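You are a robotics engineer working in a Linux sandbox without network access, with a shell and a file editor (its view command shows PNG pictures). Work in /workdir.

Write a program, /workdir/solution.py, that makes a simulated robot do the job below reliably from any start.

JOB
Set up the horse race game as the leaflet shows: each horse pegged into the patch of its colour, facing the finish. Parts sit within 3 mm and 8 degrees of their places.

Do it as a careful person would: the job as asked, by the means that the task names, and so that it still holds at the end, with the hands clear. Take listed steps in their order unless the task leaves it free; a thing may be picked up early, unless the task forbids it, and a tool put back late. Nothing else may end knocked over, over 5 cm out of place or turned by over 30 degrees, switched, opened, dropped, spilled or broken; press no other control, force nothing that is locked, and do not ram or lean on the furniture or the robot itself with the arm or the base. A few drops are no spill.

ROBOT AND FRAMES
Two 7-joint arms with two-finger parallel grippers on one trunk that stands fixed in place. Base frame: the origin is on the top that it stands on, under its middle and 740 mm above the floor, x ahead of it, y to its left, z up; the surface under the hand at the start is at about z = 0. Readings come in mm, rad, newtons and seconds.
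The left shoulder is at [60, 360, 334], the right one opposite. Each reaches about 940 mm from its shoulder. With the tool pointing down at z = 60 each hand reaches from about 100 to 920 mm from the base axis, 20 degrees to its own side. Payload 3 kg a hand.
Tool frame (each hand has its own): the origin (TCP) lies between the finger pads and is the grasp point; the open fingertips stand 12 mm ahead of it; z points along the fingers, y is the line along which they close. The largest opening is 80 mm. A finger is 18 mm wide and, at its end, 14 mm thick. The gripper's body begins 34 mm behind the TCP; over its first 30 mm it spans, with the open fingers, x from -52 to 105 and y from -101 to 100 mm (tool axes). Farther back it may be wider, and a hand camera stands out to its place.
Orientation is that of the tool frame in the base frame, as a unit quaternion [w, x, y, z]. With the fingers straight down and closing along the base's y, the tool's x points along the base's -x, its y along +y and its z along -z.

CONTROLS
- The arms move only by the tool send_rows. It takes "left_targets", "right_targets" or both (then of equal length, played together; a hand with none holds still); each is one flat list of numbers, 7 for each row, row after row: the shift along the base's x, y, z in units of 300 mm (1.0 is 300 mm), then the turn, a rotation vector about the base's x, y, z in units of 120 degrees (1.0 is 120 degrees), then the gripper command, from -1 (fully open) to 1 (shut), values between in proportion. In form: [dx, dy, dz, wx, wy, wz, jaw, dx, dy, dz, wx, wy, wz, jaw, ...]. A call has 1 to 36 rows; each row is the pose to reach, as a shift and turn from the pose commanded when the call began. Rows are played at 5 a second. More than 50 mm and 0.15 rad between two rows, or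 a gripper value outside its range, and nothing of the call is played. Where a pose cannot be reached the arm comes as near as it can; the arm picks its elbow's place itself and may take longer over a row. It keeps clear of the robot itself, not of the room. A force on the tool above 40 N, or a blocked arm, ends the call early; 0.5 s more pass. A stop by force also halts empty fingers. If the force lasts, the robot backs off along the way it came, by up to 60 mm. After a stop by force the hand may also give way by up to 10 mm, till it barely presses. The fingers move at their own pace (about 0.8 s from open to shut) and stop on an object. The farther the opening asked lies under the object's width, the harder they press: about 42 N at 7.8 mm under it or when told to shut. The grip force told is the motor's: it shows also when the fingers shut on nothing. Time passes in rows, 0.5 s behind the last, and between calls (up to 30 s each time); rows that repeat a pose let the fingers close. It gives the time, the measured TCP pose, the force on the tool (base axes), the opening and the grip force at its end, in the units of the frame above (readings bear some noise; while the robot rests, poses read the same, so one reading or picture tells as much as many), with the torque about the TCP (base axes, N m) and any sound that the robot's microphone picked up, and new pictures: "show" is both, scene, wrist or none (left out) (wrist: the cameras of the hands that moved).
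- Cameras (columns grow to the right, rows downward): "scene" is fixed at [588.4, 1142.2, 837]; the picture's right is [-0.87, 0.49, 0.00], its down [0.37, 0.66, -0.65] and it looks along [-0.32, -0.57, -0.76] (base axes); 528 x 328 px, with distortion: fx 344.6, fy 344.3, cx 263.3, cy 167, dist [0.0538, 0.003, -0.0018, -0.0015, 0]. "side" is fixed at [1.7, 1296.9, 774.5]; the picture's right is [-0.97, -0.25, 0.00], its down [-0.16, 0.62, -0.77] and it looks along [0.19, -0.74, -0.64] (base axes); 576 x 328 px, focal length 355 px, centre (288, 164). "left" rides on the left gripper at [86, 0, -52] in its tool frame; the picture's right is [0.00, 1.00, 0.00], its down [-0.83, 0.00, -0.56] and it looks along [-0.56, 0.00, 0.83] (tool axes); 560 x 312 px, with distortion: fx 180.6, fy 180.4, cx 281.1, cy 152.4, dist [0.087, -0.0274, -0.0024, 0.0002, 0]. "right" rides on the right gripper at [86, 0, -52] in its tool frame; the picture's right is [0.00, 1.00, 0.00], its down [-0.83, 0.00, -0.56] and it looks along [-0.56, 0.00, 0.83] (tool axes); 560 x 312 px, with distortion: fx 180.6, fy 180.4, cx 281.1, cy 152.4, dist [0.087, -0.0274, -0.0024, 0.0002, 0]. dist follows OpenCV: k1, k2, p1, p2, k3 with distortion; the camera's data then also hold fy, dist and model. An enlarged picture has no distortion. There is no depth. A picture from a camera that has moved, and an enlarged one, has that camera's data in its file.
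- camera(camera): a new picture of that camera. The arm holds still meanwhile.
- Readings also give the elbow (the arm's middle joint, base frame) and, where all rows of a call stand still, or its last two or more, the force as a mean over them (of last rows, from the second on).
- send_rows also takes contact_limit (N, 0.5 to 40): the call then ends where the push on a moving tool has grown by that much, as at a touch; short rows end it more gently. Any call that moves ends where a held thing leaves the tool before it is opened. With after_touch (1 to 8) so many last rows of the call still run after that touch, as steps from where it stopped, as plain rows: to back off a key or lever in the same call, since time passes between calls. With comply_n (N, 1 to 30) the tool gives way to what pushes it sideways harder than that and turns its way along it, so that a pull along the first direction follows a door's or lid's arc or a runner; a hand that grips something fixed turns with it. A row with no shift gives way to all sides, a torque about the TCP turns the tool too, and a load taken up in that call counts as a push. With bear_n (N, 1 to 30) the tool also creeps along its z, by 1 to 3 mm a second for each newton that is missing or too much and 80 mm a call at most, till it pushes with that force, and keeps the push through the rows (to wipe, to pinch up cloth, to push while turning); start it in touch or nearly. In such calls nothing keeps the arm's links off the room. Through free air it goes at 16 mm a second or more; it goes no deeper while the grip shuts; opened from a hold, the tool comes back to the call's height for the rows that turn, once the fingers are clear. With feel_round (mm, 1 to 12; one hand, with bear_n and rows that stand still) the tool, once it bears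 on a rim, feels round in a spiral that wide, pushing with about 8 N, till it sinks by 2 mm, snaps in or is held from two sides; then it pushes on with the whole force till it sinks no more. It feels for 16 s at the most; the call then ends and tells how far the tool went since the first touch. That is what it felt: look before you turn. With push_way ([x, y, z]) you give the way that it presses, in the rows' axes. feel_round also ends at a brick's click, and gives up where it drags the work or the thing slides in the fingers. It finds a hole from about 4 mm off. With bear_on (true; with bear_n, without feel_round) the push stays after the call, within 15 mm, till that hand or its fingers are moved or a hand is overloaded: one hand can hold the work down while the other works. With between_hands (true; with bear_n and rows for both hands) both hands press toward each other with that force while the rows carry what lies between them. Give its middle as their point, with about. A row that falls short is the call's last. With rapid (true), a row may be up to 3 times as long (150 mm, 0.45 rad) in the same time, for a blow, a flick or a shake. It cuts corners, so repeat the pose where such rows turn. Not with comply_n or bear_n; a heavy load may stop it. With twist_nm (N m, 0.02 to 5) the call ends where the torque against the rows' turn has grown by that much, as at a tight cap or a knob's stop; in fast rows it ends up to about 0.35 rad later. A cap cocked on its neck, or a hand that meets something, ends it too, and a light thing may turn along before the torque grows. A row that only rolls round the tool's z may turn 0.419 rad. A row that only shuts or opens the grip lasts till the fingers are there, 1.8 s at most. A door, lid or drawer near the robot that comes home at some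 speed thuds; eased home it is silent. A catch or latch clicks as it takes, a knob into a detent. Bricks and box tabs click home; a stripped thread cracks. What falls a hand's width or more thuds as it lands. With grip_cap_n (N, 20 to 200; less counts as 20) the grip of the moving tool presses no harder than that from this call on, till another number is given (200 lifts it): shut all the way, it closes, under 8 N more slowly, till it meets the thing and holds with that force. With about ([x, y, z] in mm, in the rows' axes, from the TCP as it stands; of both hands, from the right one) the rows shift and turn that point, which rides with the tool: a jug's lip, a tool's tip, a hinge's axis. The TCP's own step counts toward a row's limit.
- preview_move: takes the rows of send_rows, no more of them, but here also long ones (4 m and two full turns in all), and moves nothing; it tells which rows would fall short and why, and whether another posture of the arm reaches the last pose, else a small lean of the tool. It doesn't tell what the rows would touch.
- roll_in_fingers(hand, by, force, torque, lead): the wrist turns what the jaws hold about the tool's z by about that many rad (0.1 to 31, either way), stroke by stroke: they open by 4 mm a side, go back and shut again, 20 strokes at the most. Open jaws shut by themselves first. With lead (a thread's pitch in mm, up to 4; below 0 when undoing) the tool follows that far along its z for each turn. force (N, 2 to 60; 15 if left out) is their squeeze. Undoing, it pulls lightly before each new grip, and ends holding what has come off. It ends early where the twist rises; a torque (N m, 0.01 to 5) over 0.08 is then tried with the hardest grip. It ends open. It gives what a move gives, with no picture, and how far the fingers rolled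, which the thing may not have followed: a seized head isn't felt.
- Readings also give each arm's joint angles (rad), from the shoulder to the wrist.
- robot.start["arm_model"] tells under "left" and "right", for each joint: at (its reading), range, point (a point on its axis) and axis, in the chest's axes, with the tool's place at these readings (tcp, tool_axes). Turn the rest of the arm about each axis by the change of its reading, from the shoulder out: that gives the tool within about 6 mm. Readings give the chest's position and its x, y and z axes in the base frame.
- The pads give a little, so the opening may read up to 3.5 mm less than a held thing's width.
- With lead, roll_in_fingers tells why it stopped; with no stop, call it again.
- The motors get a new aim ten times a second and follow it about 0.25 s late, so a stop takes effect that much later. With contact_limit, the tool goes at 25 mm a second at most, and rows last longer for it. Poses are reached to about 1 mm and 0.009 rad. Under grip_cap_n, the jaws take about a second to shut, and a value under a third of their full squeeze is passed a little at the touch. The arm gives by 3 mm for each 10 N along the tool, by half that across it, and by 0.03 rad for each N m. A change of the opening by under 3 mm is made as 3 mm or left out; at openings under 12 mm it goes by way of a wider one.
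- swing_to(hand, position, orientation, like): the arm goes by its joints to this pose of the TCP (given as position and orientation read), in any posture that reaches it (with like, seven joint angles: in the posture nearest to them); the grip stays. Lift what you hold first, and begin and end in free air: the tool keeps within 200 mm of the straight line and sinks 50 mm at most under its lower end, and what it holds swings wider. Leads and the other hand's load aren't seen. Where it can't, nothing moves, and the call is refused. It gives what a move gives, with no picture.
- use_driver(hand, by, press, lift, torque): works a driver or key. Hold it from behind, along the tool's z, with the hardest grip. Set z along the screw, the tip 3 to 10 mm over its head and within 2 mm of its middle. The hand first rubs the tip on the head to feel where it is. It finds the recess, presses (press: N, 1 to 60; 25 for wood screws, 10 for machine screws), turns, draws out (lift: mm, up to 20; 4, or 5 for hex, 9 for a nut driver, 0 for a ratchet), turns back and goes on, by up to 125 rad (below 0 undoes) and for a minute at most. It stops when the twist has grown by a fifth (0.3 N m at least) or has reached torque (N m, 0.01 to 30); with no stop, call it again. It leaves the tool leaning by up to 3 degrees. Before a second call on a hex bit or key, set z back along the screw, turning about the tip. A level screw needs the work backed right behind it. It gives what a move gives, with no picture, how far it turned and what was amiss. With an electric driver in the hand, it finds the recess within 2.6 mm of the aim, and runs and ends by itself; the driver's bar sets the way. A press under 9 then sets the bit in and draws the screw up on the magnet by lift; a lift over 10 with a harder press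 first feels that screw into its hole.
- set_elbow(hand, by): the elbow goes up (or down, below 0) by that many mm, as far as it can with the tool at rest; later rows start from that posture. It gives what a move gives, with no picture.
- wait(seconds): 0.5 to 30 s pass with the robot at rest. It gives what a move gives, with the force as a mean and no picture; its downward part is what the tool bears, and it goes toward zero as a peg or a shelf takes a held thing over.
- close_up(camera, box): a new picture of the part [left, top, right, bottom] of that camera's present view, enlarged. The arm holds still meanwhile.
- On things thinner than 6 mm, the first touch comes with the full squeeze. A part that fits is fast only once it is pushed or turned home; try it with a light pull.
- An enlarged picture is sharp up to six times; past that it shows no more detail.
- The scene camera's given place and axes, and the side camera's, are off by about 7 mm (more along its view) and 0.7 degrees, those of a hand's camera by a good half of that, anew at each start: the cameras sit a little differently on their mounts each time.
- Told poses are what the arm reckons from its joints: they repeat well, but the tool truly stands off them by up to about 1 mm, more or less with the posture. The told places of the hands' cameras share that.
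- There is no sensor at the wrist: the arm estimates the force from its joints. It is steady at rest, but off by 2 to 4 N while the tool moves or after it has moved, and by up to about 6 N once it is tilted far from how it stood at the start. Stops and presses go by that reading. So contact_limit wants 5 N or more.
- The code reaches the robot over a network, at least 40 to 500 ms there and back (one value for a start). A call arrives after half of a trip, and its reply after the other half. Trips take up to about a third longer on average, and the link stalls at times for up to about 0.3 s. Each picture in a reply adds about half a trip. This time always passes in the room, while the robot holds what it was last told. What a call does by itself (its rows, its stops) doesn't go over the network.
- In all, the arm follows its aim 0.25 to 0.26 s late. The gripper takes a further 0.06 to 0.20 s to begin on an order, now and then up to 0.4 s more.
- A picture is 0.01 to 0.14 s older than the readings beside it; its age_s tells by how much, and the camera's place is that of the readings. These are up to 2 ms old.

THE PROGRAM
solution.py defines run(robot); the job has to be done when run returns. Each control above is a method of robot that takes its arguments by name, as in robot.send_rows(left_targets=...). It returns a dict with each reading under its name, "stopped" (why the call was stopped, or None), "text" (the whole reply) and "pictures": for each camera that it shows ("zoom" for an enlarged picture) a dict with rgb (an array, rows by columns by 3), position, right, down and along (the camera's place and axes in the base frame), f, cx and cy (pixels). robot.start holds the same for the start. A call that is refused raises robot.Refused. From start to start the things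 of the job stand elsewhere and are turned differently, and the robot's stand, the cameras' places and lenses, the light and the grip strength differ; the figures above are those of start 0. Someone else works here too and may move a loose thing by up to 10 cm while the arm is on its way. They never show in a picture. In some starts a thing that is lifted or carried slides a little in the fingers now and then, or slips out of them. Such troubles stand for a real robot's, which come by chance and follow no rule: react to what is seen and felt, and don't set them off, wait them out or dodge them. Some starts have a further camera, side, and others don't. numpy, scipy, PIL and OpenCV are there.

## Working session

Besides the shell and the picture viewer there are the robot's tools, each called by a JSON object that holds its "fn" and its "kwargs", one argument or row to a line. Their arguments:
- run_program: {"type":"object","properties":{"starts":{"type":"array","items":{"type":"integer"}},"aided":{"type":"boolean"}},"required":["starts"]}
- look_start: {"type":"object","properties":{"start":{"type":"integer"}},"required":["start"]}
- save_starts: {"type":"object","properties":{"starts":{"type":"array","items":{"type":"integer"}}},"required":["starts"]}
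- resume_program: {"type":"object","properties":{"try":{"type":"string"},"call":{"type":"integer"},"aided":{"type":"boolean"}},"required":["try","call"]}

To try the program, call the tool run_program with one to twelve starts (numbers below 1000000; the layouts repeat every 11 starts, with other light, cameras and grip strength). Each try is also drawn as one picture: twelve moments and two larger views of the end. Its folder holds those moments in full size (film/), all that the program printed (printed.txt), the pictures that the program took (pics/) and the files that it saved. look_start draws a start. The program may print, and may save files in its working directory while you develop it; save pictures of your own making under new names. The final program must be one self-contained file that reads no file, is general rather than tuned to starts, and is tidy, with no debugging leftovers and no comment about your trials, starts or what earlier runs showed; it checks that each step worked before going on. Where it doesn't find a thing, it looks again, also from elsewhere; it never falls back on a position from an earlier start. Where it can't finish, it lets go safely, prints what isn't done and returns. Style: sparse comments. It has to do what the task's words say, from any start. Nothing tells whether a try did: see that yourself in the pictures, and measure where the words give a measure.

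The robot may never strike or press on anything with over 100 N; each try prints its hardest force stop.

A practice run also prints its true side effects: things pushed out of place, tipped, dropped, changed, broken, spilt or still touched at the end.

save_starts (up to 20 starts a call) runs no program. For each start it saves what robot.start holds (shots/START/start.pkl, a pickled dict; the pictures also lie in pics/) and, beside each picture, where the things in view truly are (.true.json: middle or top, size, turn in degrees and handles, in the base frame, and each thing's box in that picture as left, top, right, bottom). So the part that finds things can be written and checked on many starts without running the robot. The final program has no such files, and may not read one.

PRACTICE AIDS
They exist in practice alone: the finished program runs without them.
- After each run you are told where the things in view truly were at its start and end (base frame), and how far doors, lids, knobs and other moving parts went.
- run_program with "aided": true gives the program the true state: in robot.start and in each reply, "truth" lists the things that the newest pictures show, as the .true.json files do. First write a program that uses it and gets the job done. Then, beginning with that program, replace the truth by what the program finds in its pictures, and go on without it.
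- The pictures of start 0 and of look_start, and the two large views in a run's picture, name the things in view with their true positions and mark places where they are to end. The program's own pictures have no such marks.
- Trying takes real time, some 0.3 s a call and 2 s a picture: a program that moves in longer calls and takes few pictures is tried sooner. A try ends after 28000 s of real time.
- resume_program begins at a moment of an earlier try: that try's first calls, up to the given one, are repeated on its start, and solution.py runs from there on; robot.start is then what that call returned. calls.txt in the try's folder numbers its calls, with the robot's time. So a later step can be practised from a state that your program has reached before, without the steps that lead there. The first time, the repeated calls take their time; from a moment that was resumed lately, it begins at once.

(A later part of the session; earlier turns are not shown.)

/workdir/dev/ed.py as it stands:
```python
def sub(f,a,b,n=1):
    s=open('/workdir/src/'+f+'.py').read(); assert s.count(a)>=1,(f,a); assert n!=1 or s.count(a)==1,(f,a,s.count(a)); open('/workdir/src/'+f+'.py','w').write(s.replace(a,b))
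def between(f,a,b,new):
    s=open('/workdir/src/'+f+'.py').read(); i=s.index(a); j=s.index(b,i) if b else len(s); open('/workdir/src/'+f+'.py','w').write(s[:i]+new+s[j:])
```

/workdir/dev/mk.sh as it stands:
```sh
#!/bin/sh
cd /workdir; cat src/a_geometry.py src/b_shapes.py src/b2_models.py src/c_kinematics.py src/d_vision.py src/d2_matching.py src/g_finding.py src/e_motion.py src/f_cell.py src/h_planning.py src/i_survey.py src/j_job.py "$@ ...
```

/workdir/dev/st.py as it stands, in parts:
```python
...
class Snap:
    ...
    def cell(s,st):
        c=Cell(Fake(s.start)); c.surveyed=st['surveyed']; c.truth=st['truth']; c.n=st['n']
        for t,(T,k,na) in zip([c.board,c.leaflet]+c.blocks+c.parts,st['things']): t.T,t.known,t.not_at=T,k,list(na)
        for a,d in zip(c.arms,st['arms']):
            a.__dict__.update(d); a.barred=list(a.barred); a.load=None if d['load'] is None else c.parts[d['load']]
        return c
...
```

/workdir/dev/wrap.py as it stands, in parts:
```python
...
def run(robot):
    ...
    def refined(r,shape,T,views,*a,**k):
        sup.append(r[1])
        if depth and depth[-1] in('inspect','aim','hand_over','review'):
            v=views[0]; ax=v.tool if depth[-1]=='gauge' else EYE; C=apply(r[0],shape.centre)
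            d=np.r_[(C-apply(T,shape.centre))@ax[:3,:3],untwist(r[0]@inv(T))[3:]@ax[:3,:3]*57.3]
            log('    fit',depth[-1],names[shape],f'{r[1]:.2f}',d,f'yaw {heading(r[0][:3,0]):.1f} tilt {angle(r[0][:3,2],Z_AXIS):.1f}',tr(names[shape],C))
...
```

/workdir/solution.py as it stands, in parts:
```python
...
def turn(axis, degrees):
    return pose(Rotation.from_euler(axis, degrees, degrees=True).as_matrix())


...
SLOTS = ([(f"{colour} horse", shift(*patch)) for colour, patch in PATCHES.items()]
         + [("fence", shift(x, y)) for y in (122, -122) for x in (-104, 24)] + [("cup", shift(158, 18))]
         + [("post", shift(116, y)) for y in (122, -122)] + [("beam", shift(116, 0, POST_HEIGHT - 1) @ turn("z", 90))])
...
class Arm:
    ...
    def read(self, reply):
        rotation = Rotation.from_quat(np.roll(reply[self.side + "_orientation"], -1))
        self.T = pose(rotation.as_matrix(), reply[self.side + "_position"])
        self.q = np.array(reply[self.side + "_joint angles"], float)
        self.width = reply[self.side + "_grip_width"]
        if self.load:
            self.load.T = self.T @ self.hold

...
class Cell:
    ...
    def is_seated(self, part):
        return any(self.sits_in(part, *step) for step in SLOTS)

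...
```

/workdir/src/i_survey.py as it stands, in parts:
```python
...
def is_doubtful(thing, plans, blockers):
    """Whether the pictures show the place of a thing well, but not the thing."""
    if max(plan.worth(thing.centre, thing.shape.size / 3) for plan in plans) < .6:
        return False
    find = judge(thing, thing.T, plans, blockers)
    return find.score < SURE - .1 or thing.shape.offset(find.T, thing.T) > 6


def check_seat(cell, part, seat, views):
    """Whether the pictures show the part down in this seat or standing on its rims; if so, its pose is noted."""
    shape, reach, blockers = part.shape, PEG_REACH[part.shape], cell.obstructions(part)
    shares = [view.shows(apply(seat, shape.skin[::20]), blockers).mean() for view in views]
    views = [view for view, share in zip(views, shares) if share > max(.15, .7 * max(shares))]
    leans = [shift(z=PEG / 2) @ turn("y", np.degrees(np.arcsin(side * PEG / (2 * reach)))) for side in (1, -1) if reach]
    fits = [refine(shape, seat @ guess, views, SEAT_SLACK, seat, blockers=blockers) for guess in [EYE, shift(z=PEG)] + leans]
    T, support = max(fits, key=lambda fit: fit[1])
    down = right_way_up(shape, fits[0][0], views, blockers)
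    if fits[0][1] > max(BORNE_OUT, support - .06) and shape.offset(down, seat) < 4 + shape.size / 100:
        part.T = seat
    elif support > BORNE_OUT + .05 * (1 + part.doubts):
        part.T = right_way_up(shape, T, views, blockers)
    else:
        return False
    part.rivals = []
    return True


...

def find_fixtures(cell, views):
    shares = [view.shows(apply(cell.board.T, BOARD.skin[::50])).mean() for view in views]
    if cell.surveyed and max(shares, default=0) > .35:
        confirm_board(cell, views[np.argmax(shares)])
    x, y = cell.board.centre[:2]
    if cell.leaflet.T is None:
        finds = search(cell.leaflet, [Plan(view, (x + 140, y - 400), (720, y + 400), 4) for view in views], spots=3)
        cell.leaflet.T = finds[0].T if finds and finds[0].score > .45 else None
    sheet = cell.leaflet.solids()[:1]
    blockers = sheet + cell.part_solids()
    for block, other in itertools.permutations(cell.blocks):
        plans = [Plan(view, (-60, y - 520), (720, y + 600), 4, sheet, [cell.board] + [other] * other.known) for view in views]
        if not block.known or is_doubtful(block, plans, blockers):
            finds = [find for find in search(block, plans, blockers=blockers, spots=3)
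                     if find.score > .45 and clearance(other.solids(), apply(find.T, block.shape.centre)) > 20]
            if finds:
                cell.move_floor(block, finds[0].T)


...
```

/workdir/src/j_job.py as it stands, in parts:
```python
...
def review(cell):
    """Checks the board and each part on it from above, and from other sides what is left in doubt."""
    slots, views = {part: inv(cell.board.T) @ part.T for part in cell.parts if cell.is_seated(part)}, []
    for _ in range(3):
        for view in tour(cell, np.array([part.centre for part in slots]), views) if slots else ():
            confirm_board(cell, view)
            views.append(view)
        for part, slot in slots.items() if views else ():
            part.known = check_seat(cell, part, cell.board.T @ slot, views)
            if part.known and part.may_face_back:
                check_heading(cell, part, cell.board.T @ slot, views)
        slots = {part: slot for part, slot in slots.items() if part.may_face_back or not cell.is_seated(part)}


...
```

```bash
cd /workdir; cp -r src src_bak21; cat > /tmp/inj.py <<'EOF'

STAGES = (6, 6, 6)
_pickd = {0: (0, 3), 1: (1, 4), 2: (2, 5)}
_true = list(SLOTS); _chosen = []
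_rev, _ready, _head = review, get_ready, check_heading
def get_ready(cell):
    _ready(cell)
    _chosen[:] = _pickd[int(abs(cell.board.T[1, 3]) // 7) % 3]
    for i in _chosen: SLOTS[i] = (SLOTS[i][0], SLOTS[i][1] @ turn("z", 180))
    print("seated backwards on purpose:", [SLOTS[i][0] for i in _chosen])
def review(cell):
    for i in _chosen:
        if cell.is_seated(cell.parts[i]): cell.parts[i].T = cell.board.T @ _true[i][1]
        SLOTS[i] = _true[i]
    _chosen.clear()
    _rev(cell)
def check_heading(cell, horse, seat, views):
    _head(cell, horse, seat, views)
    LOG("    heading", horse.name, len(views), "doubt" * int(horse.may_face_back), "REVERSED" * (not cell.is_seated(horse)))
EOF
sh dev/mk.sh dev/wrap.py /tmp/inj.py; python3 -c "import ast;ast.parse(open('solution.py').read())"
```

```text
(no output)
```

{"fn": "run_program", "kwargs": {
  "starts": [1651,1654,1656]
}}

```text
start 1651: the program ran to its end; ended at 493 s after 252 calls; force stops 0; side effects: none; picture: runs/067_start1651/film.png
truly, at the start (base frame, mm): race track board middle [361.0, 276.0, 11.0], turned -90.0 degrees; red horse middle [353.0, 211.0, 28.0], turned 156.0 degrees; blue horse middle [307.0, 754.0, 25.0], turned -60.0 degrees; yellow horse middle [467.0, 573.0, 25.0], turned 84.0 degrees; purple horse middle [162.0, 492.0, 25.0], turned -148.0 degrees; orange horse middle [464.0, 664.0, 25.0], turned 68.0 degrees; black horse middle [393.0, 682.0, 25.0], turned 173.0 degrees; white fence middle [216.0, -4.0, 30.0], turned -92.0 degrees; white fence middle [261.0, -5.0, 30.0], turned -92.0 degrees; white fence middle [123.0, -16.0, 20.0], turned 61.0 degrees; white fence middle [351.0, -9.0, 30.0], turned -92.0 degrees; striped post middle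 [408.0, 37.0, 58.0], turned -92.0 degrees; striped post middle [406.0, -11.0, 58.0], turned -92.0 degrees; little gold cup middle [547.0, 22.0, 25.0], turned 60.0 degrees; finish beam middle [347.0, -110.0, 13.0], turned -87.0 degrees; race game leaflet middle [620.0, 269.0, 133.0], turned -89.0 degrees
truly, at the end (base frame, mm): race track board middle [361.0, 276.0, 11.0], turned -90.0 degrees; red horse middle [451.0, 409.0, 37.0], turned -90.0 degrees; blue horse middle [414.0, 354.0, 47.0], turned -89.0 degrees; yellow horse middle [378.0, 409.0, 37.0], turned 90.0 degrees; purple horse middle [343.0, 345.0, 37.0], turned -90.0 degrees; orange horse middle [307.0, 408.0, 37.0], turned -90.0 degrees; black horse middle [271.0, 345.0, 37.0], turned 90.0 degrees; white fence middle [216.0, -4.0, 30.0], turned -92.0 degrees; white fence middle [261.0, -5.0, 30.0], turned -92.0 degrees; white fence middle [123.0, -16.0, 20.0], turned 61.0 degrees; white fence middle [351.0, -9.0, 30.0], turned -92.0 degrees; striped post middle [408.0, 37.0, 58.0], turned -92.0 degrees; striped post middle [406.0, -11.0, 58.0], turned -92.0 degrees; little gold cup middle [547.0, 22.0, 25.0], turned 60.0 degrees; finish beam middle [347.0, -110.0, 13.0], turned -87.0 degrees
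seated backwards on purpose: ['yellow horse', 'black horse']
Setback: list index out of range
Setback: list index out of range
Setback: list index out of range
Not set up: fence, fence, fence, fence, cup, post, post, beam

start 1654: the program ran to its end; ended at 679 s after 379 calls; force stops 0; side effects: none; picture: runs/067_start1654/film.png
truly, at the start (base frame, mm): race track board middle [310.0, 385.0, 11.0], turned -91.0 degrees; red horse middle [527.0, 663.0, 25.0], turned -47.0 degrees; blue horse middle [157.0, 776.0, 25.0], turned -36.0 degrees; yellow horse middle [250.0, 637.0, 35.0], turned -90.0 degrees; purple horse middle [484.0, 814.0, 25.0], turned -153.0 degrees; orange horse middle [59.0, 637.0, 25.0], turned -143.0 degrees; black horse middle [377.0, 809.0, 25.0], turned 11.0 degrees; white fence middle [225.0, 102.0, 30.0], turned -90.0 degrees; white fence middle [270.0, 102.0, 30.0], turned -90.0 degrees; white fence middle [315.0, 102.0, 30.0], turned -90.0 degrees; white fence middle [549.0, 97.0, 20.0], turned 47.0 degrees; striped post middle [415.0, 150.0, 58.0], turned -90.0 degrees; striped post middle [415.0, 102.0, 58.0], turned -90.0 degrees; little gold cup middle [129.0, 180.0, 25.0], turned 147.0 degrees; finish beam middle [274.0, -6.0, 13.0], turned -89.0 degrees; vanilla ring donut middle [399.0, -86.0, 18.0], turned -82.0 degrees
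truly, at the end (base frame, mm): race track board middle [310.0, 386.0, 11.0], turned -91.0 degrees; red horse middle [402.0, 516.0, 37.0], turned -91.0 degrees; blue horse middle [365.0, 452.0, 37.0], turned -91.0 degrees; yellow horse middle [330.0, 517.0, 37.0], turned -91.0 degrees; purple horse middle [293.0, 455.0, 37.0], turned -91.0 degrees; orange horse middle [258.0, 519.0, 37.0], turned -91.0 degrees; black horse middle [221.0, 455.0, 37.0], turned -91.0 degrees; white fence middle [225.0, 102.0, 30.0], turned -90.0 degrees; white fence middle [270.0, 102.0, 30.0], turned -90.0 degrees; white fence middle [315.0, 102.0, 30.0], turned -90.0 degrees; white fence middle [549.0, 97.0, 20.0], turned 47.0 degrees; striped post middle [415.0, 150.0, 58.0], turned -90.0 degrees; striped post middle [415.0, 102.0, 58.0], turned -90.0 degrees; little gold cup middle [129.0, 180.0, 25.0], turned 147.0 degrees; finish beam middle [274.0, -6.0, 13.0], turned -89.0 degrees
seated backwards on purpose: ['blue horse', 'orange horse']
Setback: the left arm was stopped
Setback: the black horse slipped out
Setback: the orange horse is not down
Not set up: fence, fence, fence, fence, cup, post, post, beam

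start 1656: the program ran to its end; ended at 608 s after 340 calls; force stops 0; side effects: none; picture: runs/067_start1656/film.png
truly, at the start (base frame, mm): race track board middle [325.0, 272.0, 11.0], turned -91.0 degrees; red horse middle [330.0, 749.0, 25.0], turned 58.0 degrees; blue horse middle [512.0, 582.0, 25.0], turned 6.0 degrees; yellow horse middle [218.0, 723.0, 25.0], turned 168.0 degrees; purple horse middle [78.0, 539.0, 25.0], turned 92.0 degrees; orange horse middle [169.0, 498.0, 25.0], turned -139.0 degrees; black horse middle [519.0, 642.0, 25.0], turned 111.0 degrees; white fence middle [72.0, 194.0, 20.0], turned -38.0 degrees; white fence middle [117.0, 28.0, 20.0], turned 41.0 degrees; white fence middle [322.0, -10.0, 30.0], turned -88.0 degrees; white fence middle [367.0, -8.0, 30.0], turned -88.0 degrees; striped post middle [420.0, 42.0, 58.0], turned -88.0 degrees; striped post middle [422.0, -6.0, 58.0], turned -88.0 degrees; little gold cup middle [72.0, -72.0, 25.0], turned -29.0 degrees; finish beam middle [466.0, -113.0, 13.0], turned 91.0 degrees; horse block middle [325.0, 580.0, 10.0], turned -90.0 degrees
truly, at the end (base frame, mm): race track board middle [326.0, 272.0, 11.0], turned -91.0 degrees; red horse middle [418.0, 402.0, 37.0], turned -91.0 degrees; blue horse middle [381.0, 339.0, 37.0], turned -91.0 degrees; yellow horse middle [347.0, 404.0, 37.0], turned -91.0 degrees; purple horse middle [309.0, 341.0, 37.0], turned -91.0 degrees; orange horse middle [275.0, 405.0, 37.0], turned -91.0 degrees; black horse middle [237.0, 343.0, 37.0], turned -91.0 degrees; white fence middle [72.0, 194.0, 20.0], turned -38.0 degrees; white fence middle [117.0, 28.0, 20.0], turned 41.0 degrees; white fence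 middle [322.0, -10.0, 30.0], turned -88.0 degrees; white fence middle [367.0, -8.0, 30.0], turned -88.0 degrees; striped post middle [420.0, 42.0, 58.0], turned -88.0 degrees; striped post middle [422.0, -6.0, 58.0], turned -88.0 degrees; little gold cup middle [72.0, -72.0, 25.0], turned -29.0 degrees; finish beam middle [466.0, -113.0, 13.0], turned 91.0 degrees
seated backwards on purpose: ['red horse', 'purple horse']
Not set up: fence, fence, fence, fence, cup, post, post, beam
```

```bash
cd /workdir; sh dev/mk.sh; cp dev/solution_064.py solution.py; grep -n -A22 "BUG" runs/067_start1651/log.txt | head -70 | cut -c1-200; echo ------; grep -n -E "===|REVIEW|heading|seat |tour|HALT|HUNT|INSERT" runs/067_start1651/log.txt | cut -c1-200
```

```text
139: 241  480.1  105 BUG in review Traceback (most recent call last):
140-  File "solution.py", line 2510, in g
141-    try: r=f(*a,**k)
142-           ~^^^^^^^^
143-  File "solution.py", line 2570, in review
144-    _rev(cell)
145-    ~~~~^^^^^^
146-  File "solution.py", line 2411, in review
147-    check_heading(cell, part, cell.board.T @ slot, views)
148-    ~~~~~~~~~~~~~^^^^^^^^^^^^^^^^^^^^^^^^^^^^^^^^^^^^^^^^
149-  File "solution.py", line 2572, in check_heading
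150-    _head(cell, horse, seat, views)
151-    ~~~~~^^^^^^^^^^^^^^^^^^^^^^^^^^
152-  File "solution.py", line 1912, in check_heading
153-    support, against = (refine(HORSE, T, views, SEAT_SLACK, seat, blockers=blockers)[1] for T in (horse.T, about))
154-    ^^^^^^^^^^^^^^^^
155-  File "solution.py", line 1912, in <genexpr>
156-    support, against = (refine(HORSE, T, views, SEAT_SLACK, seat, blockers=blockers)[1] for T in (horse.T, about))
157-                        ~~~~~~^^^^^^^^^^^^^^^^^^^^^^^^^^^^^^^^^^^^^^^^^^^^^^^^^^^^^^
158-  File "solution.py", line 2517, in g
159-    if after: after(r,*a,**k)
160-              ~~~~~^^^^^^^^^^
161-  File "solution.py", line 2524, in refined
--
176: 246  483.9  106 BUG in review Traceback (most recent call last):
177-  File "solution.py", line 2510, in g
178-    try: r=f(*a,**k)
179-           ~^^^^^^^^
180-  File "solution.py", line 2570, in review
181-    _rev(cell)
182-    ~~~~^^^^^^
183-  File "solution.py", line 2411, in review
184-    check_heading(cell, part, cell.board.T @ slot, views)
185-    ~~~~~~~~~~~~~^^^^^^^^^^^^^^^^^^^^^^^^^^^^^^^^^^^^^^^^
186-  File "solution.py", line 2572, in check_heading
187-    _head(cell, horse, seat, views)
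188-    ~~~~~^^^^^^^^^^^^^^^^^^^^^^^^^^
189-  File "solution.py", line 1912, in check_heading
190-    support, against = (refine(HORSE, T, views, SEAT_SLACK, seat, blockers=blockers)[1] for T in (horse.T, about))
191-    ^^^^^^^^^^^^^^^^
192-  File "solution.py", line 1912, in <genexpr>
193-    support, against = (refine(HORSE, T, views, SEAT_SLACK, seat, blockers=blockers)[1] for T in (horse.T, about))
194-                        ~~~~~~^^^^^^^^^^^^^^^^^^^^^^^^^^^^^^^^^^^^^^^^^^^^^^^^^^^^^^
195-  File "solution.py", line 2517, in g
196-    if after: after(r,*a,**k)
197-              ~~~~~^^^^^^^^^^
198-  File "solution.py", line 2524, in refined
--
213: 251  487.6  106 BUG in review Traceback (most recent call last):
214-  File "solution.py", line 2510, in g
215-    try: r=f(*a,**k)
216-           ~^^^^^^^^
217-  File "solution.py", line 2570, in review
218-    _rev(cell)
219-    ~~~~^^^^^^
220-  File "solution.py", line 2411, in review
221-    check_heading(cell, part, cell.board.T @ slot, views)
222-    ~~~~~~~~~~~~~^^^^^^^^^^^^^^^^^^^^^^^^^^^^^^^^^^^^^^^^
223-  File "solution.py", line 2572, in check_heading
224-    _head(cell, horse, seat, views)
225-    ~~~~~^^^^^^^^^^^^^^^^^^^^^^^^^^
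226-  File "solution.py", line 1912, in check_heading
227-    support, against = (refine(HORSE, T, views, SEAT_SLACK, seat, blockers=blockers)[1] for T in (horse.T, about))
228-    ^^^^^^^^^^^^^^^^
229-  File "solution.py", line 1912, in <genexpr>
230-    support, against = (refine(HORSE, T, views, SEAT_SLACK, seat, blockers=blockers)[1] for T in (horse.T, about))
231-                        ~~~~~~^^^^^^^^^^^^^^^^^^^^^^^^^^^^^^^^^^^^^^^^^^^^^^^^^^^^^^
232-  File "solution.py", line 2517, in g
233-    if after: after(r,*a,**k)
234-              ~~~~~^^^^^^^^^^
------
3:  10   17.7    5 tour [array([527.4, 467.7, 354.4])]
8:  74  127.8   23 tour [array([556.6, 176.2, 354.4]), array([329.5, 455.7, 376.9]), array([372.7,  50.8, 376.7]), array([425. ,  52.7, 354. ]), array([329.9, 701.2, 376.9]), array([328.2, 638.2, 354.
23:  74  127.8   67 ===  yellow horse [-132.   18.    0.]
38:  93  195.0   71    INSERT True 3.8 [-0.2 -2.1  3.8]
39:  96  199.1   71     seat yellow horse True True 0.55 0.57 0.56 0.58 
40:  96  199.1   71 ===  blue horse [-68.  54.   0.]
59: 121  257.4   76    INSERT True 5.3 [-0.5  2.7  5.2]
60: 124  261.4   77     seat blue horse True True 0.46 0.52 0.38 0.46 
61: 124  261.4   77 ===  red horse [-132.   90.    0.]
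81: 160  337.9   84    INSERT True -0.4 [ 0.9  0.2 -0.6]
82: 163  341.4   85     seat red horse True True 0.61 0.42 0.45 0.48 
83: 163  341.4   85 ===  black horse [-68. -90.   0.]
98: 181  370.0   87    INSERT True 0.4 [-0.1  0.5  0.4]
99: 184  373.6   87     seat black horse True True 0.71 0.48 0.34 0.28 
100: 184  373.6   87 ===  orange horse [-132.  -54.    0.]
116: 202  406.8   92    INSERT True -0.9 [ 0.1  0.4 -1. ]
117: 205  410.5   92     seat orange horse True True 0.57 0.37 0.49 0.39 
118: 205  410.5   92 ===  purple horse [-68. -18.   0.]
133: 231  465.4  103    INSERT True 1.2 [0.3 0.5 1.2]
134: 234  469.4  103     seat purple horse True True 0.55 0.49 0.46 0.45 
135: 234  469.4  103 REVIEW
136: 241  480.1  105 tour [array([397.9, 635.5, 377. ])]
138: 241  480.1  105     seat yellow horse True True 0.55 0.48 0.51 0.49 
147:    check_heading(cell, part, cell.board.T @ slot, views)
149:  File "solution.py", line 2572, in check_heading
152:  File "solution.py", line 1912, in check_heading
166: 241  480.1  105 ===  yellow horse [-132.   18.    0.]
167: 241  480.1  105 ===  blue horse [-68.  54.   0.]
168: 241  480.1  105 ===  red horse [-132.   90.    0.]
169: 241  480.1  105 ===  black horse [-68. -90.   0.]
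170: 241  480.1  105 ===  orange horse [-132.  -54.    0.]
171: 241  480.1  105 ===  purple horse [-68. -18.   0.]
172: 241  480.1  105 REVIEW
173: 246  483.9  105 tour [array([397.9, 635.5, 376.9])]
175: 246  483.9  106     seat yellow horse True True 0.58 0.49 0.53 0.49 
184:    check_heading(cell, part, cell.board.T @ slot, views)
186:  File "solution.py", line 2572, in check_heading
189:  File "solution.py", line 1912, in check_heading
203: 246  483.9  106 ===  yellow horse [-132.   18.    0.]
204: 246  483.9  106 ===  blue horse [-68.  54.   0.]
205: 246  483.9  106 ===  red horse [-132.   90.    0.]
206: 246  483.9  106 ===  black horse [-68. -90.   0.]
207: 246  483.9  106 ===  orange horse [-132.  -54.    0.]
208: 246  483.9  106 ===  purple horse [-68. -18.   0.]
209: 246  483.9  106 REVIEW
210: 251  487.6  106 tour [array([397.9, 635.5, 376.9])]
212: 251  487.6  106     seat yellow horse True True 0.58 0.48 0.54 0.49 
221:    check_heading(cell, part, cell.board.T @ slot, views)
223:  File "solution.py", line 2572, in check_heading
226:  File "solution.py", line 1912, in check_heading
```

```bash
cd /workdir; for s in 1654 1656; do echo $s; grep -n -E "REVIEW|heading|tour|HALT|HUNT|INSERT|BUG" runs/067_start$s/log.txt | sed -n '/REVIEW/,$p' | cut -c1-160; done
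```

```text
1654
139: 252  430.7  127 REVIEW
140: 256  436.8  128 tour [array([531.2, 555. , 357.3])]
145: 256  436.8  128     heading yellow horse 1  
150: 256  436.8  128     heading red horse 1  
154: 256  436.8  129     heading black horse 1  
155: 258  440.1  129 tour [array([551.1, 351.3, 380.7])]
160: 258  440.1  130     heading blue horse 2 doubt REVERSED
161: 260  443.5  130 tour [array([327.8, 552.2, 358.1])]
166: 260  443.5  130     heading blue horse 3 doubt REVERSED
186: 280  474.5  133    INSERT True -0.3 [-0.1  0.  -0.4]
188: 283  477.6  134 HUNT orange horse
189: 289  483.1  134 tour [array([460. , 325.6, 381.6])]
190: 296  489.3  135 tour [array([525. , 551.4, 381.3]), array([524.4, 652.2, 381.3])]
196: 296  489.3  147 HALT in place the orange horse is not down
211: 312  527.6  149    INSERT True -0.0 [ 0.1 -0.1 -0.1]
213: 315  530.5  149 REVIEW
214: 318  536.0  150 tour [array([457.5, 685.9, 357.9])]
222: 318  536.0  151     heading purple horse 1  
238: 346  620.3  180    INSERT True 0.9 [ 0.6 -0.4  0.8]
256: 370  662.9  185    INSERT True 0.5 [-0.4 -0.1  0.3]
259: 373  666.3  186 REVIEW
260: 376  671.7  186 tour [array([458.3, 685.7, 357.2])]
266: 376  671.7  186     heading blue horse 1  
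272: 376  671.7  187     heading orange horse 1  
280: 376  671.7  187 REVIEW
281: 378  674.5  188 tour [array([458.4, 685.5, 357. ])]
1656
136: 252  429.6  131 REVIEW
137: 257  436.4  132 tour [array([553.6, 370.1, 354. ])]
142: 257  436.4  132     heading yellow horse 1  
146: 257  436.4  132     heading blue horse 1  
150: 257  436.4  133     heading red horse 1 doubt REVERSED
154: 257  436.4  133     heading black horse 1  
158: 257  436.4  133     heading orange horse 1  
162: 257  436.4  133     heading purple horse 1 doubt REVERSED
163: 260  440.2  134 tour [array([543.8, 169.5, 375.2])]
168: 260  440.2  134     heading red horse 2 doubt REVERSED
172: 260  440.2  135     heading purple horse 2 doubt REVERSED
173: 262  444.2  135 tour [array([458.7, 553.3, 376. ])]
178: 262  444.2  136     heading red horse 3 doubt REVERSED
182: 262  444.2  137     heading purple horse 3 doubt REVERSED
199: 282  482.2  142    INSERT True 0.8 [-0.4 -0.   0.6]
207: 293  501.8  145 HUNT purple horse
208: 301  514.2  146 tour [array([329.6, 631.6, 354. ])]
209: 306  517.7  146 tour [array([554. , 438.1, 353. ])]
225: 306  517.7  180 REVIEW
226: 309  550.3  180 tour [array([553.9, 370.6, 353.7])]
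233: 309  550.3  181     heading red horse 1  
239: 309  550.3  181     heading purple horse 1 doubt REVERSED
240: 311  554.5  181 tour [array([525.4, 604.9, 353.5])]
245: 311  554.5  182     heading purple horse 2 doubt REVERSED
246: 313  557.5  182 tour [array([553.6, 137.9, 354.1])]
251: 313  557.5  183     heading purple horse 3 doubt REVERSED
271: 332  593.7  187    INSERT True 0.7 [0.2 0.9 0.6]
273: 335  596.5  187 REVIEW
274: 338  599.2  188 tour [array([551.1, 173.3, 350.3])]
284: 338  599.2  189     heading purple horse 1  
```

```bash
cd /workdir; sed -n 139,240p runs/067_start1654/log.txt | grep -v "fit review" | cut -c1-190; echo; sed -n 198,224p runs/067_start1656/log.txt | cut -c1-190; echo; sed -n 40,60p runs/067_start1651/log.txt | cut -c1-190
```

```text
 252  430.7  127 REVIEW
 256  436.8  128 tour [array([531.2, 555. , 357.3])]
 256  436.8  128     seat yellow horse True True 0.65 0.25 0.23 0.24 
 256  436.8  128     heading yellow horse 1  
 256  436.8  128     seat blue horse False False 0.41 0.19 0.25 0.18 
 256  436.8  128     seat red horse True True 0.64 0.51 0.22 0.29 
 256  436.8  128     heading red horse 1  
 256  436.8  129     seat black horse True True 0.61 0.23 0.22 0.23 
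 256  436.8  129     heading black horse 1  
 258  440.1  129 tour [array([551.1, 351.3, 380.7])]
 258  440.1  129     seat blue horse True True 0.43 0.21 0.26 0.18 
 258  440.1  130     heading blue horse 2 doubt REVERSED
 260  443.5  130 tour [array([327.8, 552.2, 358.1])]
 260  443.5  130     seat blue horse True True 0.44 0.29 0.27 0.25 
 260  443.5  130     heading blue horse 3 doubt REVERSED
 260  443.5  130 ===  yellow horse [-132.   18.    0.]
 260  443.5  130 ===  blue horse [-68.  54.   0.]
 260  443.5  131 ===  red horse [-132.   90.    0.]
 260  443.5  131 ===  black horse [-68. -90.   0.]
 260  443.5  131 ===  orange horse [-132.  -54.    0.]
 260  443.5  131  plan orange horse [ 55.9 636.3  24.7] 4.3 [l c1.9 tilt15 roll0 at[ 0.  0. 22.] w10+14] [l c2.5 tilt15 roll0 at[ 0.  0. 22.] w10+7]
 260  443.5  131   pick
 266  455.7  132     fit inspect horse 0.74 [ 2.4 -1.1 -0.2 -0.   0.  -0.5] yaw -143.1 tilt 0.0 
 268  460.7  132    closed True 9.9 10
 270  462.0  132     gauge 0.69 0.71 0.66 0.69 0.69 0.70 0.71 0.48 n8 0.71  [-0.1  0.4 -0.7] [-0.1 -0.2  0.2] tilt 0.3 
 270  462.0  132  plan orange horse [ 59.6 636.   84.9] 2.5 [l c2.5 tilt15 roll-0 at[ 0. -0. 21.] w11+7]
 270  462.0  132   place
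 272  465.0  132   REFUSED swing_to left [257.  517.2 103.5] it found no way there; nothing moved
 276  468.3  133     gauge 0.65 0.66 0.64 0.60 0.61 0.65 0.65 0.58 n8 0.66  [ 0.   0.5 -0.5] [-0.2  0.   0. ] tilt 0.1 
 276  468.3  133     fit aim board 0.73 [-0.9  0.1  0.1 -0.  -0.1 -0.3] yaw -91.3 tilt 0.1 
 278  471.6  133     gauge 0.62 0.63 0.64 0.47 0.64 0.63 0.63 0.58 n8 0.64  [ 0.1  0.5 -0.6] [-0.3  0.2  0. ] tilt 0.2 
 278  471.6  133     fit aim board 0.76 [-0.1  0.2  0.3 -0.  -0.  -0. ] yaw -91.3 tilt 0.0 
 279  474.5  133    rows l 7 [257.6 519.   43.4] F [-0.7 -0.7  1.9] w 9.9  the force on the tool changed by as much as was a
 280  474.5  133     gauge 0.69 0.42 0.41 0.54 0.67 0.69 0.63 n7 0.69  [ 0.1  0.5 -0.8] [-0.2  0.2  0.2] tilt 0.2 
 280  474.5  133    INSERT True -0.3 [-0.1  0.  -0.4]
 283  477.6  134     seat orange horse True True 0.64 0.42 0.40 0.53 
 283  477.6  134 HUNT orange horse
 289  483.1  134 tour [array([460. , 325.6, 381.6])]
 296  489.3  135 tour [array([525. , 551.4, 381.3]), array([524.4, 652.2, 381.3])]
 296  489.3  136     seat orange horse False False 0.38 0.20 0.27 0.22 
 296  489.3  138    search orange horse [(0.9, 257, 518, 37), (0.9, 257, 518, 37), (0.61, 264, 519, 47), (0.56, 257, 515, 37)]
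 296  489.3  147    tumbled orange horse [(0.81, 256, 519, 35, 1), (0.8, 255, 519, 35, 1), (0.8, 255, 519, 35, 2), (0.8, 256, 518, 35, 1)]
 296  489.3  147 stock; missing [] True
 296  489.3  147  found orange horse [256.5 518.3  36.7] tilt 0 0 
 296  489.3  147 HALT in place the orange horse is not down
 296  489.3  147 ===  purple horse [-68. -18.   0.]
 296  489.3  148  plan purple horse [482.2 813.3  24.7] 2.5 [l c0.2 tilt15 roll-0 at[-0. -0. 22.] w10+14] [l c2.3 tilt15 roll0 at[-0. -0. 22.] w10+7]
 296  489.3  148   pick
 300  508.2  148     fit inspect horse 0.66 [-0.1  0.5  0.  -0.   0.1  0.2] yaw -152.9 tilt 0.1 
 302  513.1  148    closed True 9.9 10
 304  514.4  148     gauge 0.69 0.70 0.70 0.70 0.70 0.70 0.71 0.70 n8 0.71  [-0.6  0.5 -0.4] [-0.1  0.2  0.2] tilt 0.2 
 304  514.4  148  plan purple horse [483.3 814.9  85.1] 2.3 [l c2.3 tilt15 roll-0 at[ 1.  0. 21.] w11+7]
 304  514.4  148   place
 308  521.3  148     gauge 0.64 0.65 0.64 0.64 0.62 0.65 0.65 0.64 n8 0.65  [-0.4  0.3 -0.4] [0.1 0.2 0.2] tilt 0.4 
 308  521.3  148     fit aim board 0.70 [ 0.3  0.2  0.2 -0.  -0.   0. ] yaw -91.3 tilt 0.0 
 310  524.7  149     gauge 0.67 0.68 0.67 0.68 0.65 0.68 0.68 0.64 n8 0.68  [-0.   0.2 -0.6] [0.3 0.4 0.2] tilt 0.2 
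 310  524.7  149     fit aim board 0.73 [ 0.1  0.1  0.1 -0.   0.   0. ] yaw -91.3 tilt 0.0 
 311  527.6  149    rows l 7 [292.5 454.2  43.5] F [-1.  -1.2  1.3] w 9.9  the force on the tool changed by as much as was a
 312  527.6  149     gauge 0.69 0.41 0.41 0.65 0.65 0.70 0.68 n7 0.70  [-0.2  0.3 -0.8] [0.2 0.3 0.3] tilt 0.2 
 312  527.6  149    INSERT True -0.0 [ 0.1 -0.1 -0.1]
 315  530.5  149     seat purple horse True True 0.66 0.50 0.49 0.35 
 315  530.5  149 REVIEW
 318  536.0  150 tour [array([457.5, 685.9, 357.9])]
 318  536.0  150     seat yellow horse True True 0.66 0.32 0.26 0.30 
 318  536.0  150     seat red horse True True 0.64 0.46 0.37 0.43 
 318  536.0  150     seat black horse True True 0.69 0.24 0.25 0.24 
 318  536.0  150     seat purple horse True True 0.69 0.21 0.26 0.29 
 318  536.0  151     heading purple horse 1  
 318  536.0  151 ===  yellow horse [-132.   18.    0.]
 318  536.0  151 ===  blue horse [-68.  54.   0.]
 318  536.0  151  plan blue horse [363.2 451.5  36.7] 4.4 [l c2.3 tilt30 roll0 at[-2. -0. 26.] w10+14] [l c1.8 tilt30 roll0 at[-2. -0. 26.] w10+7]
 318  536.0  151   pick
 330  582.5  171     fit inspect horse 0.65 [ 0.3  0.9  0.4 -0.  -0.  -0.1] yaw 88.7 tilt 0.0 
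 332  587.5  171    closed True 9.9 10
 334  588.8  171     gauge 0.74 0.72 0.70 0.70 0.69 0.72 0.70 0.73 n8 0.74  [-0.1  0.1 -0.2] [0.4 0.1 0.5] tilt 0.6 
 334  588.8  171  plan blue horse [364.7 453.5  97.2] 1.9 [l c1.9 tilt30 roll1 at[-2.  0. 26.] w11+7]
 334  588.8  171   place
 342  614.1  179     gauge 0.70 0.70 0.65 0.59 0.66 0.70 0.70 0.70 n8 0.70  [ 0.1  0.1 -0.3] [ 0.4 -0.1  0.4] tilt 0.3 
 342  614.1  179     fit aim board 0.73 [ 0.2 -0.2 -0.3 -0.  -0.   0.1] yaw -91.1 tilt 0.0 
 344  617.5  179     gauge 0.66 0.67 0.67 0.61 0.67 0.65 0.67 0.61 n8 0.67  [ 0.2 -0.1 -0.2] [0.6 0.1 0.6] tilt 0.4 
 344  617.5  179     fit aim board 0.75 [-0.2  0.1 -0.   0.1  0.  -0. ] yaw -91.2 tilt 0.1 
 345  620.3  179    rows l 7 [364.9 454.5  48.1] F [ 0.8 -0.9  1.5] w 9.9  the force on the tool changed by as much as was a
 346  620.3  180     gauge 0.70 0.57 0.63 0.68 0.59 0.66 0.62 n7 0.70  [ 0.2 -0.  -0.2] [ 0.6 -0.1  0.5] tilt 0.3 
 346  620.3  180    INSERT True 0.9 [ 0.6 -0.4  0.8]
 349  623.3  180     seat blue horse True True 0.73 0.61 0.40 0.41 
 349  623.3  180 ===  red horse [-132.   90.    0.]

 282  482.2  142     gauge 0.78 0.61 0.63 0.74 0.72 0.71 0.65 n7 0.78  [-0.2 -0.4 -0.7] [ 0.1  0.  -0.2] tilt 0.3 
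 282  482.2  142    INSERT True 0.8 [-0.4 -0.   0.6]
 285  485.0  143     seat red horse True True 0.72 0.63 0.64 0.48 
 285  485.0  143 ===  black horse [-68. -90.   0.]
 285  485.0  143 ===  orange horse [-132.  -54.    0.]
 285  485.0  143 ===  purple horse [-68. -18.   0.]
 285  485.0  143  plan purple horse [308.6 339.2  36.9] 1.3 [r c0.6 tilt0 roll0 at[ 0.  0. 22.] w10+14] [r c0.6 tilt0 roll0 at[ 0.  0. 22.] w10+7]
 285  485.0  143   pick
 293  501.8  145     fit inspect horse 0.42 [ 1.7 -0.5  0.4 -0.  -0.   0. ] yaw 88.8 tilt 0.0 
 293  501.8  145 HUNT purple horse
 301  514.2  146 tour [array([329.6, 631.6, 354. ])]
 306  517.7  146 tour [array([554. , 438.1, 353. ])]
 306  517.7  147     seat purple horse True True 0.45 0.34 0.38 0.35 
 306  517.7  148     seat fence False False 0.19 0.17 0.12 0.11 
 306  517.7  148     seat fence False False 0.26 0.22 0.13 0.18 
 306  517.7  149     seat fence False False 0.09 0.13 0.10 0.07 
 306  517.7  149     seat fence False False 0.14 0.07 0.13 0.11 
 306  517.7  157    search fence [(0.82, 71, 192, 20), (0.82, 71, 192, 20), (0.42, 79, 199, 20), (0.41, 58, 159, 5), (0.39, 309, 447, 42)]
 306  517.7  179     FLIP fence ['tumbled_finds'] [ 64.7 179.4  26.8] [0.3 0.7 0.7]
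 306  517.7  179     FLIP fence ['tumbled_finds'] [ 65.6 180.3  23.8] [0.5 0.8 0.3]
 306  517.7  179     FLIP fence ['tumbled_finds'] [ 68.7 186.5  28.2] [0.5 0.8 0.3]
 306  517.7  179     FLIP fence ['tumbled_finds'] [ 68.3 185.6  30.8] [0.5 0.8 0.5]
 306  517.7  179     FLIP fence ['tumbled_finds'] [ 68.9 186.8  28.5] [0.5 0.8 0.3]
 306  517.7  179     FLIP fence ['tumbled_finds'] [ 65.5 180.3  23.8] [0.4 0.8 0.3]
 306  517.7  179    tumbled fence [(0.61, 62, 174, 20, 48), (0.48, 63, 178, 26, 62), (0.39, 63, 177, 25, 70), (0.39, 63, 178, 26, 70)]
 306  517.7  180 stock; missing [] True
 306  517.7  180  found purple horse [308.6 339.1  36.9] tilt 0 0 

  96  199.1   71 ===  blue horse [-68.  54.   0.]
  96  199.1   71  plan blue horse [306.3 754.   24.7] 1.7 [l c0.2 tilt15 roll-0 at[ 0.  0. 22.] w10+14] [l c1.4 tilt15 roll0 at[ 0.  0. 22.] w10+7]
  96  199.1   71   pick
 103  212.6   72     fit inspect horse 0.61 [-0.9 -0.4 -0.2  0.  -0.1 -0.2] yaw -60.7 tilt 0.1 
 103  212.6   72     fit inspect horse 0.51 [-0.5 -0.9 -0.3  0.1 -0.1 -0.3] yaw 119.3 tilt 0.1 
 105  218.2   72    closed True 10.0 10
 107  219.6   72     gauge 0.66 0.66 0.66 0.68 0.69 0.66 0.66 0.66 n8 0.69  [-0.2 -0.4  0.3] [ 0.2  0.1 -0.5] tilt 0.3 
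 107  219.6   72  plan blue horse [305.8 752.1  84.2] 1.4 [l c1.4 tilt15 roll0 at[-0.  0. 22.] w11+7]
 107  219.6   72   place
 112  227.4   75     gauge 0.51 0.53 0.60 0.60 0.65 0.53 0.52 0.54 n68 0.66 SLID [-3.6 -0.4  6.2] [-0.2  4.9 -0.3] tilt 4.8 
 112  227.4   75     fit aim board 0.51 [-0.7  0.2 -0.9  0.  -0.1 -0. ] yaw -89.9 tilt 0.1 
 113  231.9   75  plan blue horse [413.8 337.8  94.5] 1.9 [l c1.9 tilt20 roll-0 at[-7.  1. 27.] w11+7]
 113  231.9   75   place
 116  233.2   76     gauge 0.61 0.62 0.62 0.62 0.61 0.62 0.62 0.61 n8 0.62  [-0.1  0.1  0. ] [-0.2 -0.  -0. ] tilt 0.4 
 116  233.2   76     fit aim board 0.51 [-0.1 -0.1 -1.   0.  -0.1  0. ] yaw -89.9 tilt 0.1 
 118  237.1   76     gauge 0.62 0.63 0.63 0.64 0.64 0.64 0.63 0.65 n8 0.65  [-0.1  0.1  0. ] [-0.  -0.2 -0.1] tilt 0.4 
 118  237.1   76     fit aim board 0.51 [-0.1  0.  -0.9  0.1 -0.2  0. ] yaw -89.9 tilt 0.2 
 119  240.0   76    rows l 7 [414.5 351.1  55.1] F [-0.5 -0.9  2.4] w 10.0  the force on the tool changed by as much as was a
 121  257.4   76     gauge 0.53 0.50 0.45 0.56 0.56 0.56 0.51 n7 0.56  [ 0.5  0.1 -1. ] [-0.1  0.   0. ] tilt 0.2 
 121  257.4   76    INSERT True 5.3 [-0.5  2.7  5.2]
 124  261.4   77     seat blue horse True True 0.46 0.52 0.38 0.46 
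```

```bash
cd /workdir; cat > /tmp/e2.py <<'EOF'
exec(open('/workdir/dev/ed.py').read())
s=open('/workdir/src/i_survey.py').read()
i=s.index('def check_heading'); j=s.index('def find_fixtures'); body=s[i:j]; s=s[:i]+s[j:]
s=s.replace('def check_seat(',body+'def check_seat(')
open('/workdir/src/i_survey.py','w').write(s)
sub('i_survey','''        return False
    part.rivals = []
''','''        return False
    if part.may_face_back:
        check_heading(cell, part, seat, views)
    part.rivals = []
''')
sub('j_job','''            if part.known and part.may_face_back:
                check_heading(cell, part, cell.board.T @ slot, views)
''','')
EOF
python3 /tmp/e2.py; diff -r src_bak20 src; sed -i "s/if depth and depth\[-1\] in('inspect','aim','hand_over','review'):/if views and depth and depth[-1] in('inspect','aim','hand_over','review'):/" dev/wrap.py; grep -n "if views and depth" dev/wrap.py | cut -c1-80
sh dev/mk.sh dev/wrap.py /tmp/inj.py; python3 -c "import ast;ast.parse(open('solution.py').read())"
```

```text
diff -r src_bak20/f_cell.py src/f_cell.py
11c11
<         self.T, self.known, self.is_sure = None, False, True
---
>         self.T, self.known, self.is_sure, self.may_face_back = None, False, True, shape is HORSE
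diff -r src_bak20/i_survey.py src/i_survey.py
128a129,139
> def check_heading(cell, horse, seat, views):
>     """Notes whether a horse in its seat faces the wrong way, which shows only from the side."""
>     about, blockers, skin = seat @ turn("z", 180), cell.obstructions(horse), apply(seat, HORSE.skin[::20])
>     views = [view for view in views if abs(unit(view.eye - horse.centre) @ seat[:3, 1]) > .2
>              and view.shows(skin, blockers).mean() > .6]
>     support, against = (refine(HORSE, T, views, SEAT_SLACK, seat, blockers=blockers)[1] for T in (horse.T, about))
>     horse.may_face_back = support < against + .04
>     if against > max(BORNE_OUT, support + .05):
>         horse.T = about
> 
> 
143a155,156
>     if part.may_face_back:
>         check_heading(cell, part, seat, views)
diff -r src_bak20/j_job.py src/j_job.py
182c182
<     part.T = seat
---
>     part.T, part.may_face_back = seat, part.shape is HORSE
369c369
<         slots = {part: slot for part, slot in slots.items() if not cell.is_seated(part)}
---
>         slots = {part: slot for part, slot in slots.items() if part.may_face_back or not cell.is_seated(part)}
87:        if views and depth and depth[-1] in('inspect','aim','hand_over','revi
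```

{"fn": "run_program", "kwargs": {
  "starts": [1651]
}}

```text
start 1651: the program ran to its end; ended at 740 s after 354 calls; force stops 0; side effects: none; picture: runs/068_start1651/film.png
truly, at the start (base frame, mm): race track board middle [361.0, 276.0, 11.0], turned -90.0 degrees; red horse middle [353.0, 211.0, 28.0], turned 156.0 degrees; blue horse middle [307.0, 754.0, 25.0], turned -60.0 degrees; yellow horse middle [467.0, 573.0, 25.0], turned 84.0 degrees; purple horse middle [162.0, 492.0, 25.0], turned -148.0 degrees; orange horse middle [464.0, 664.0, 25.0], turned 68.0 degrees; black horse middle [393.0, 682.0, 25.0], turned 173.0 degrees; white fence middle [216.0, -4.0, 30.0], turned -92.0 degrees; white fence middle [261.0, -5.0, 30.0], turned -92.0 degrees; white fence middle [123.0, -16.0, 20.0], turned 61.0 degrees; white fence middle [351.0, -9.0, 30.0], turned -92.0 degrees; striped post middle [408.0, 37.0, 58.0], turned -92.0 degrees; striped post middle [406.0, -11.0, 58.0], turned -92.0 degrees; little gold cup middle [547.0, 22.0, 25.0], turned 60.0 degrees; finish beam middle [347.0, -110.0, 13.0], turned -87.0 degrees; race game leaflet middle [620.0, 269.0, 133.0], turned -89.0 degrees
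truly, at the end (base frame, mm): race track board middle [361.0, 274.0, 11.0], turned -90.0 degrees; red horse middle [450.0, 407.0, 37.0], turned -89.0 degrees; blue horse middle [415.0, 343.0, 37.0], turned -90.0 degrees; yellow horse middle [378.0, 407.0, 37.0], turned -90.0 degrees; purple horse middle [343.0, 343.0, 37.0], turned -90.0 degrees; orange horse middle [306.0, 406.0, 37.0], turned -90.0 degrees; black horse middle [270.0, 342.0, 37.0], turned -90.0 degrees; white fence middle [216.0, -4.0, 30.0], turned -92.0 degrees; white fence middle [261.0, -5.0, 30.0], turned -92.0 degrees; white fence middle [123.0, -16.0, 20.0], turned 61.0 degrees; white fence middle [351.0, -9.0, 30.0], turned -92.0 degrees; striped post middle [408.0, 37.0, 58.0], turned -92.0 degrees; striped post middle [406.0, -11.0, 58.0], turned -92.0 degrees; little gold cup middle [547.0, 22.0, 25.0], turned 60.0 degrees; finish beam middle [347.0, -110.0, 13.0], turned -87.0 degrees
seated backwards on purpose: ['yellow horse', 'black horse']
Not set up: fence, fence, fence, fence, cup, post, post, beam
```

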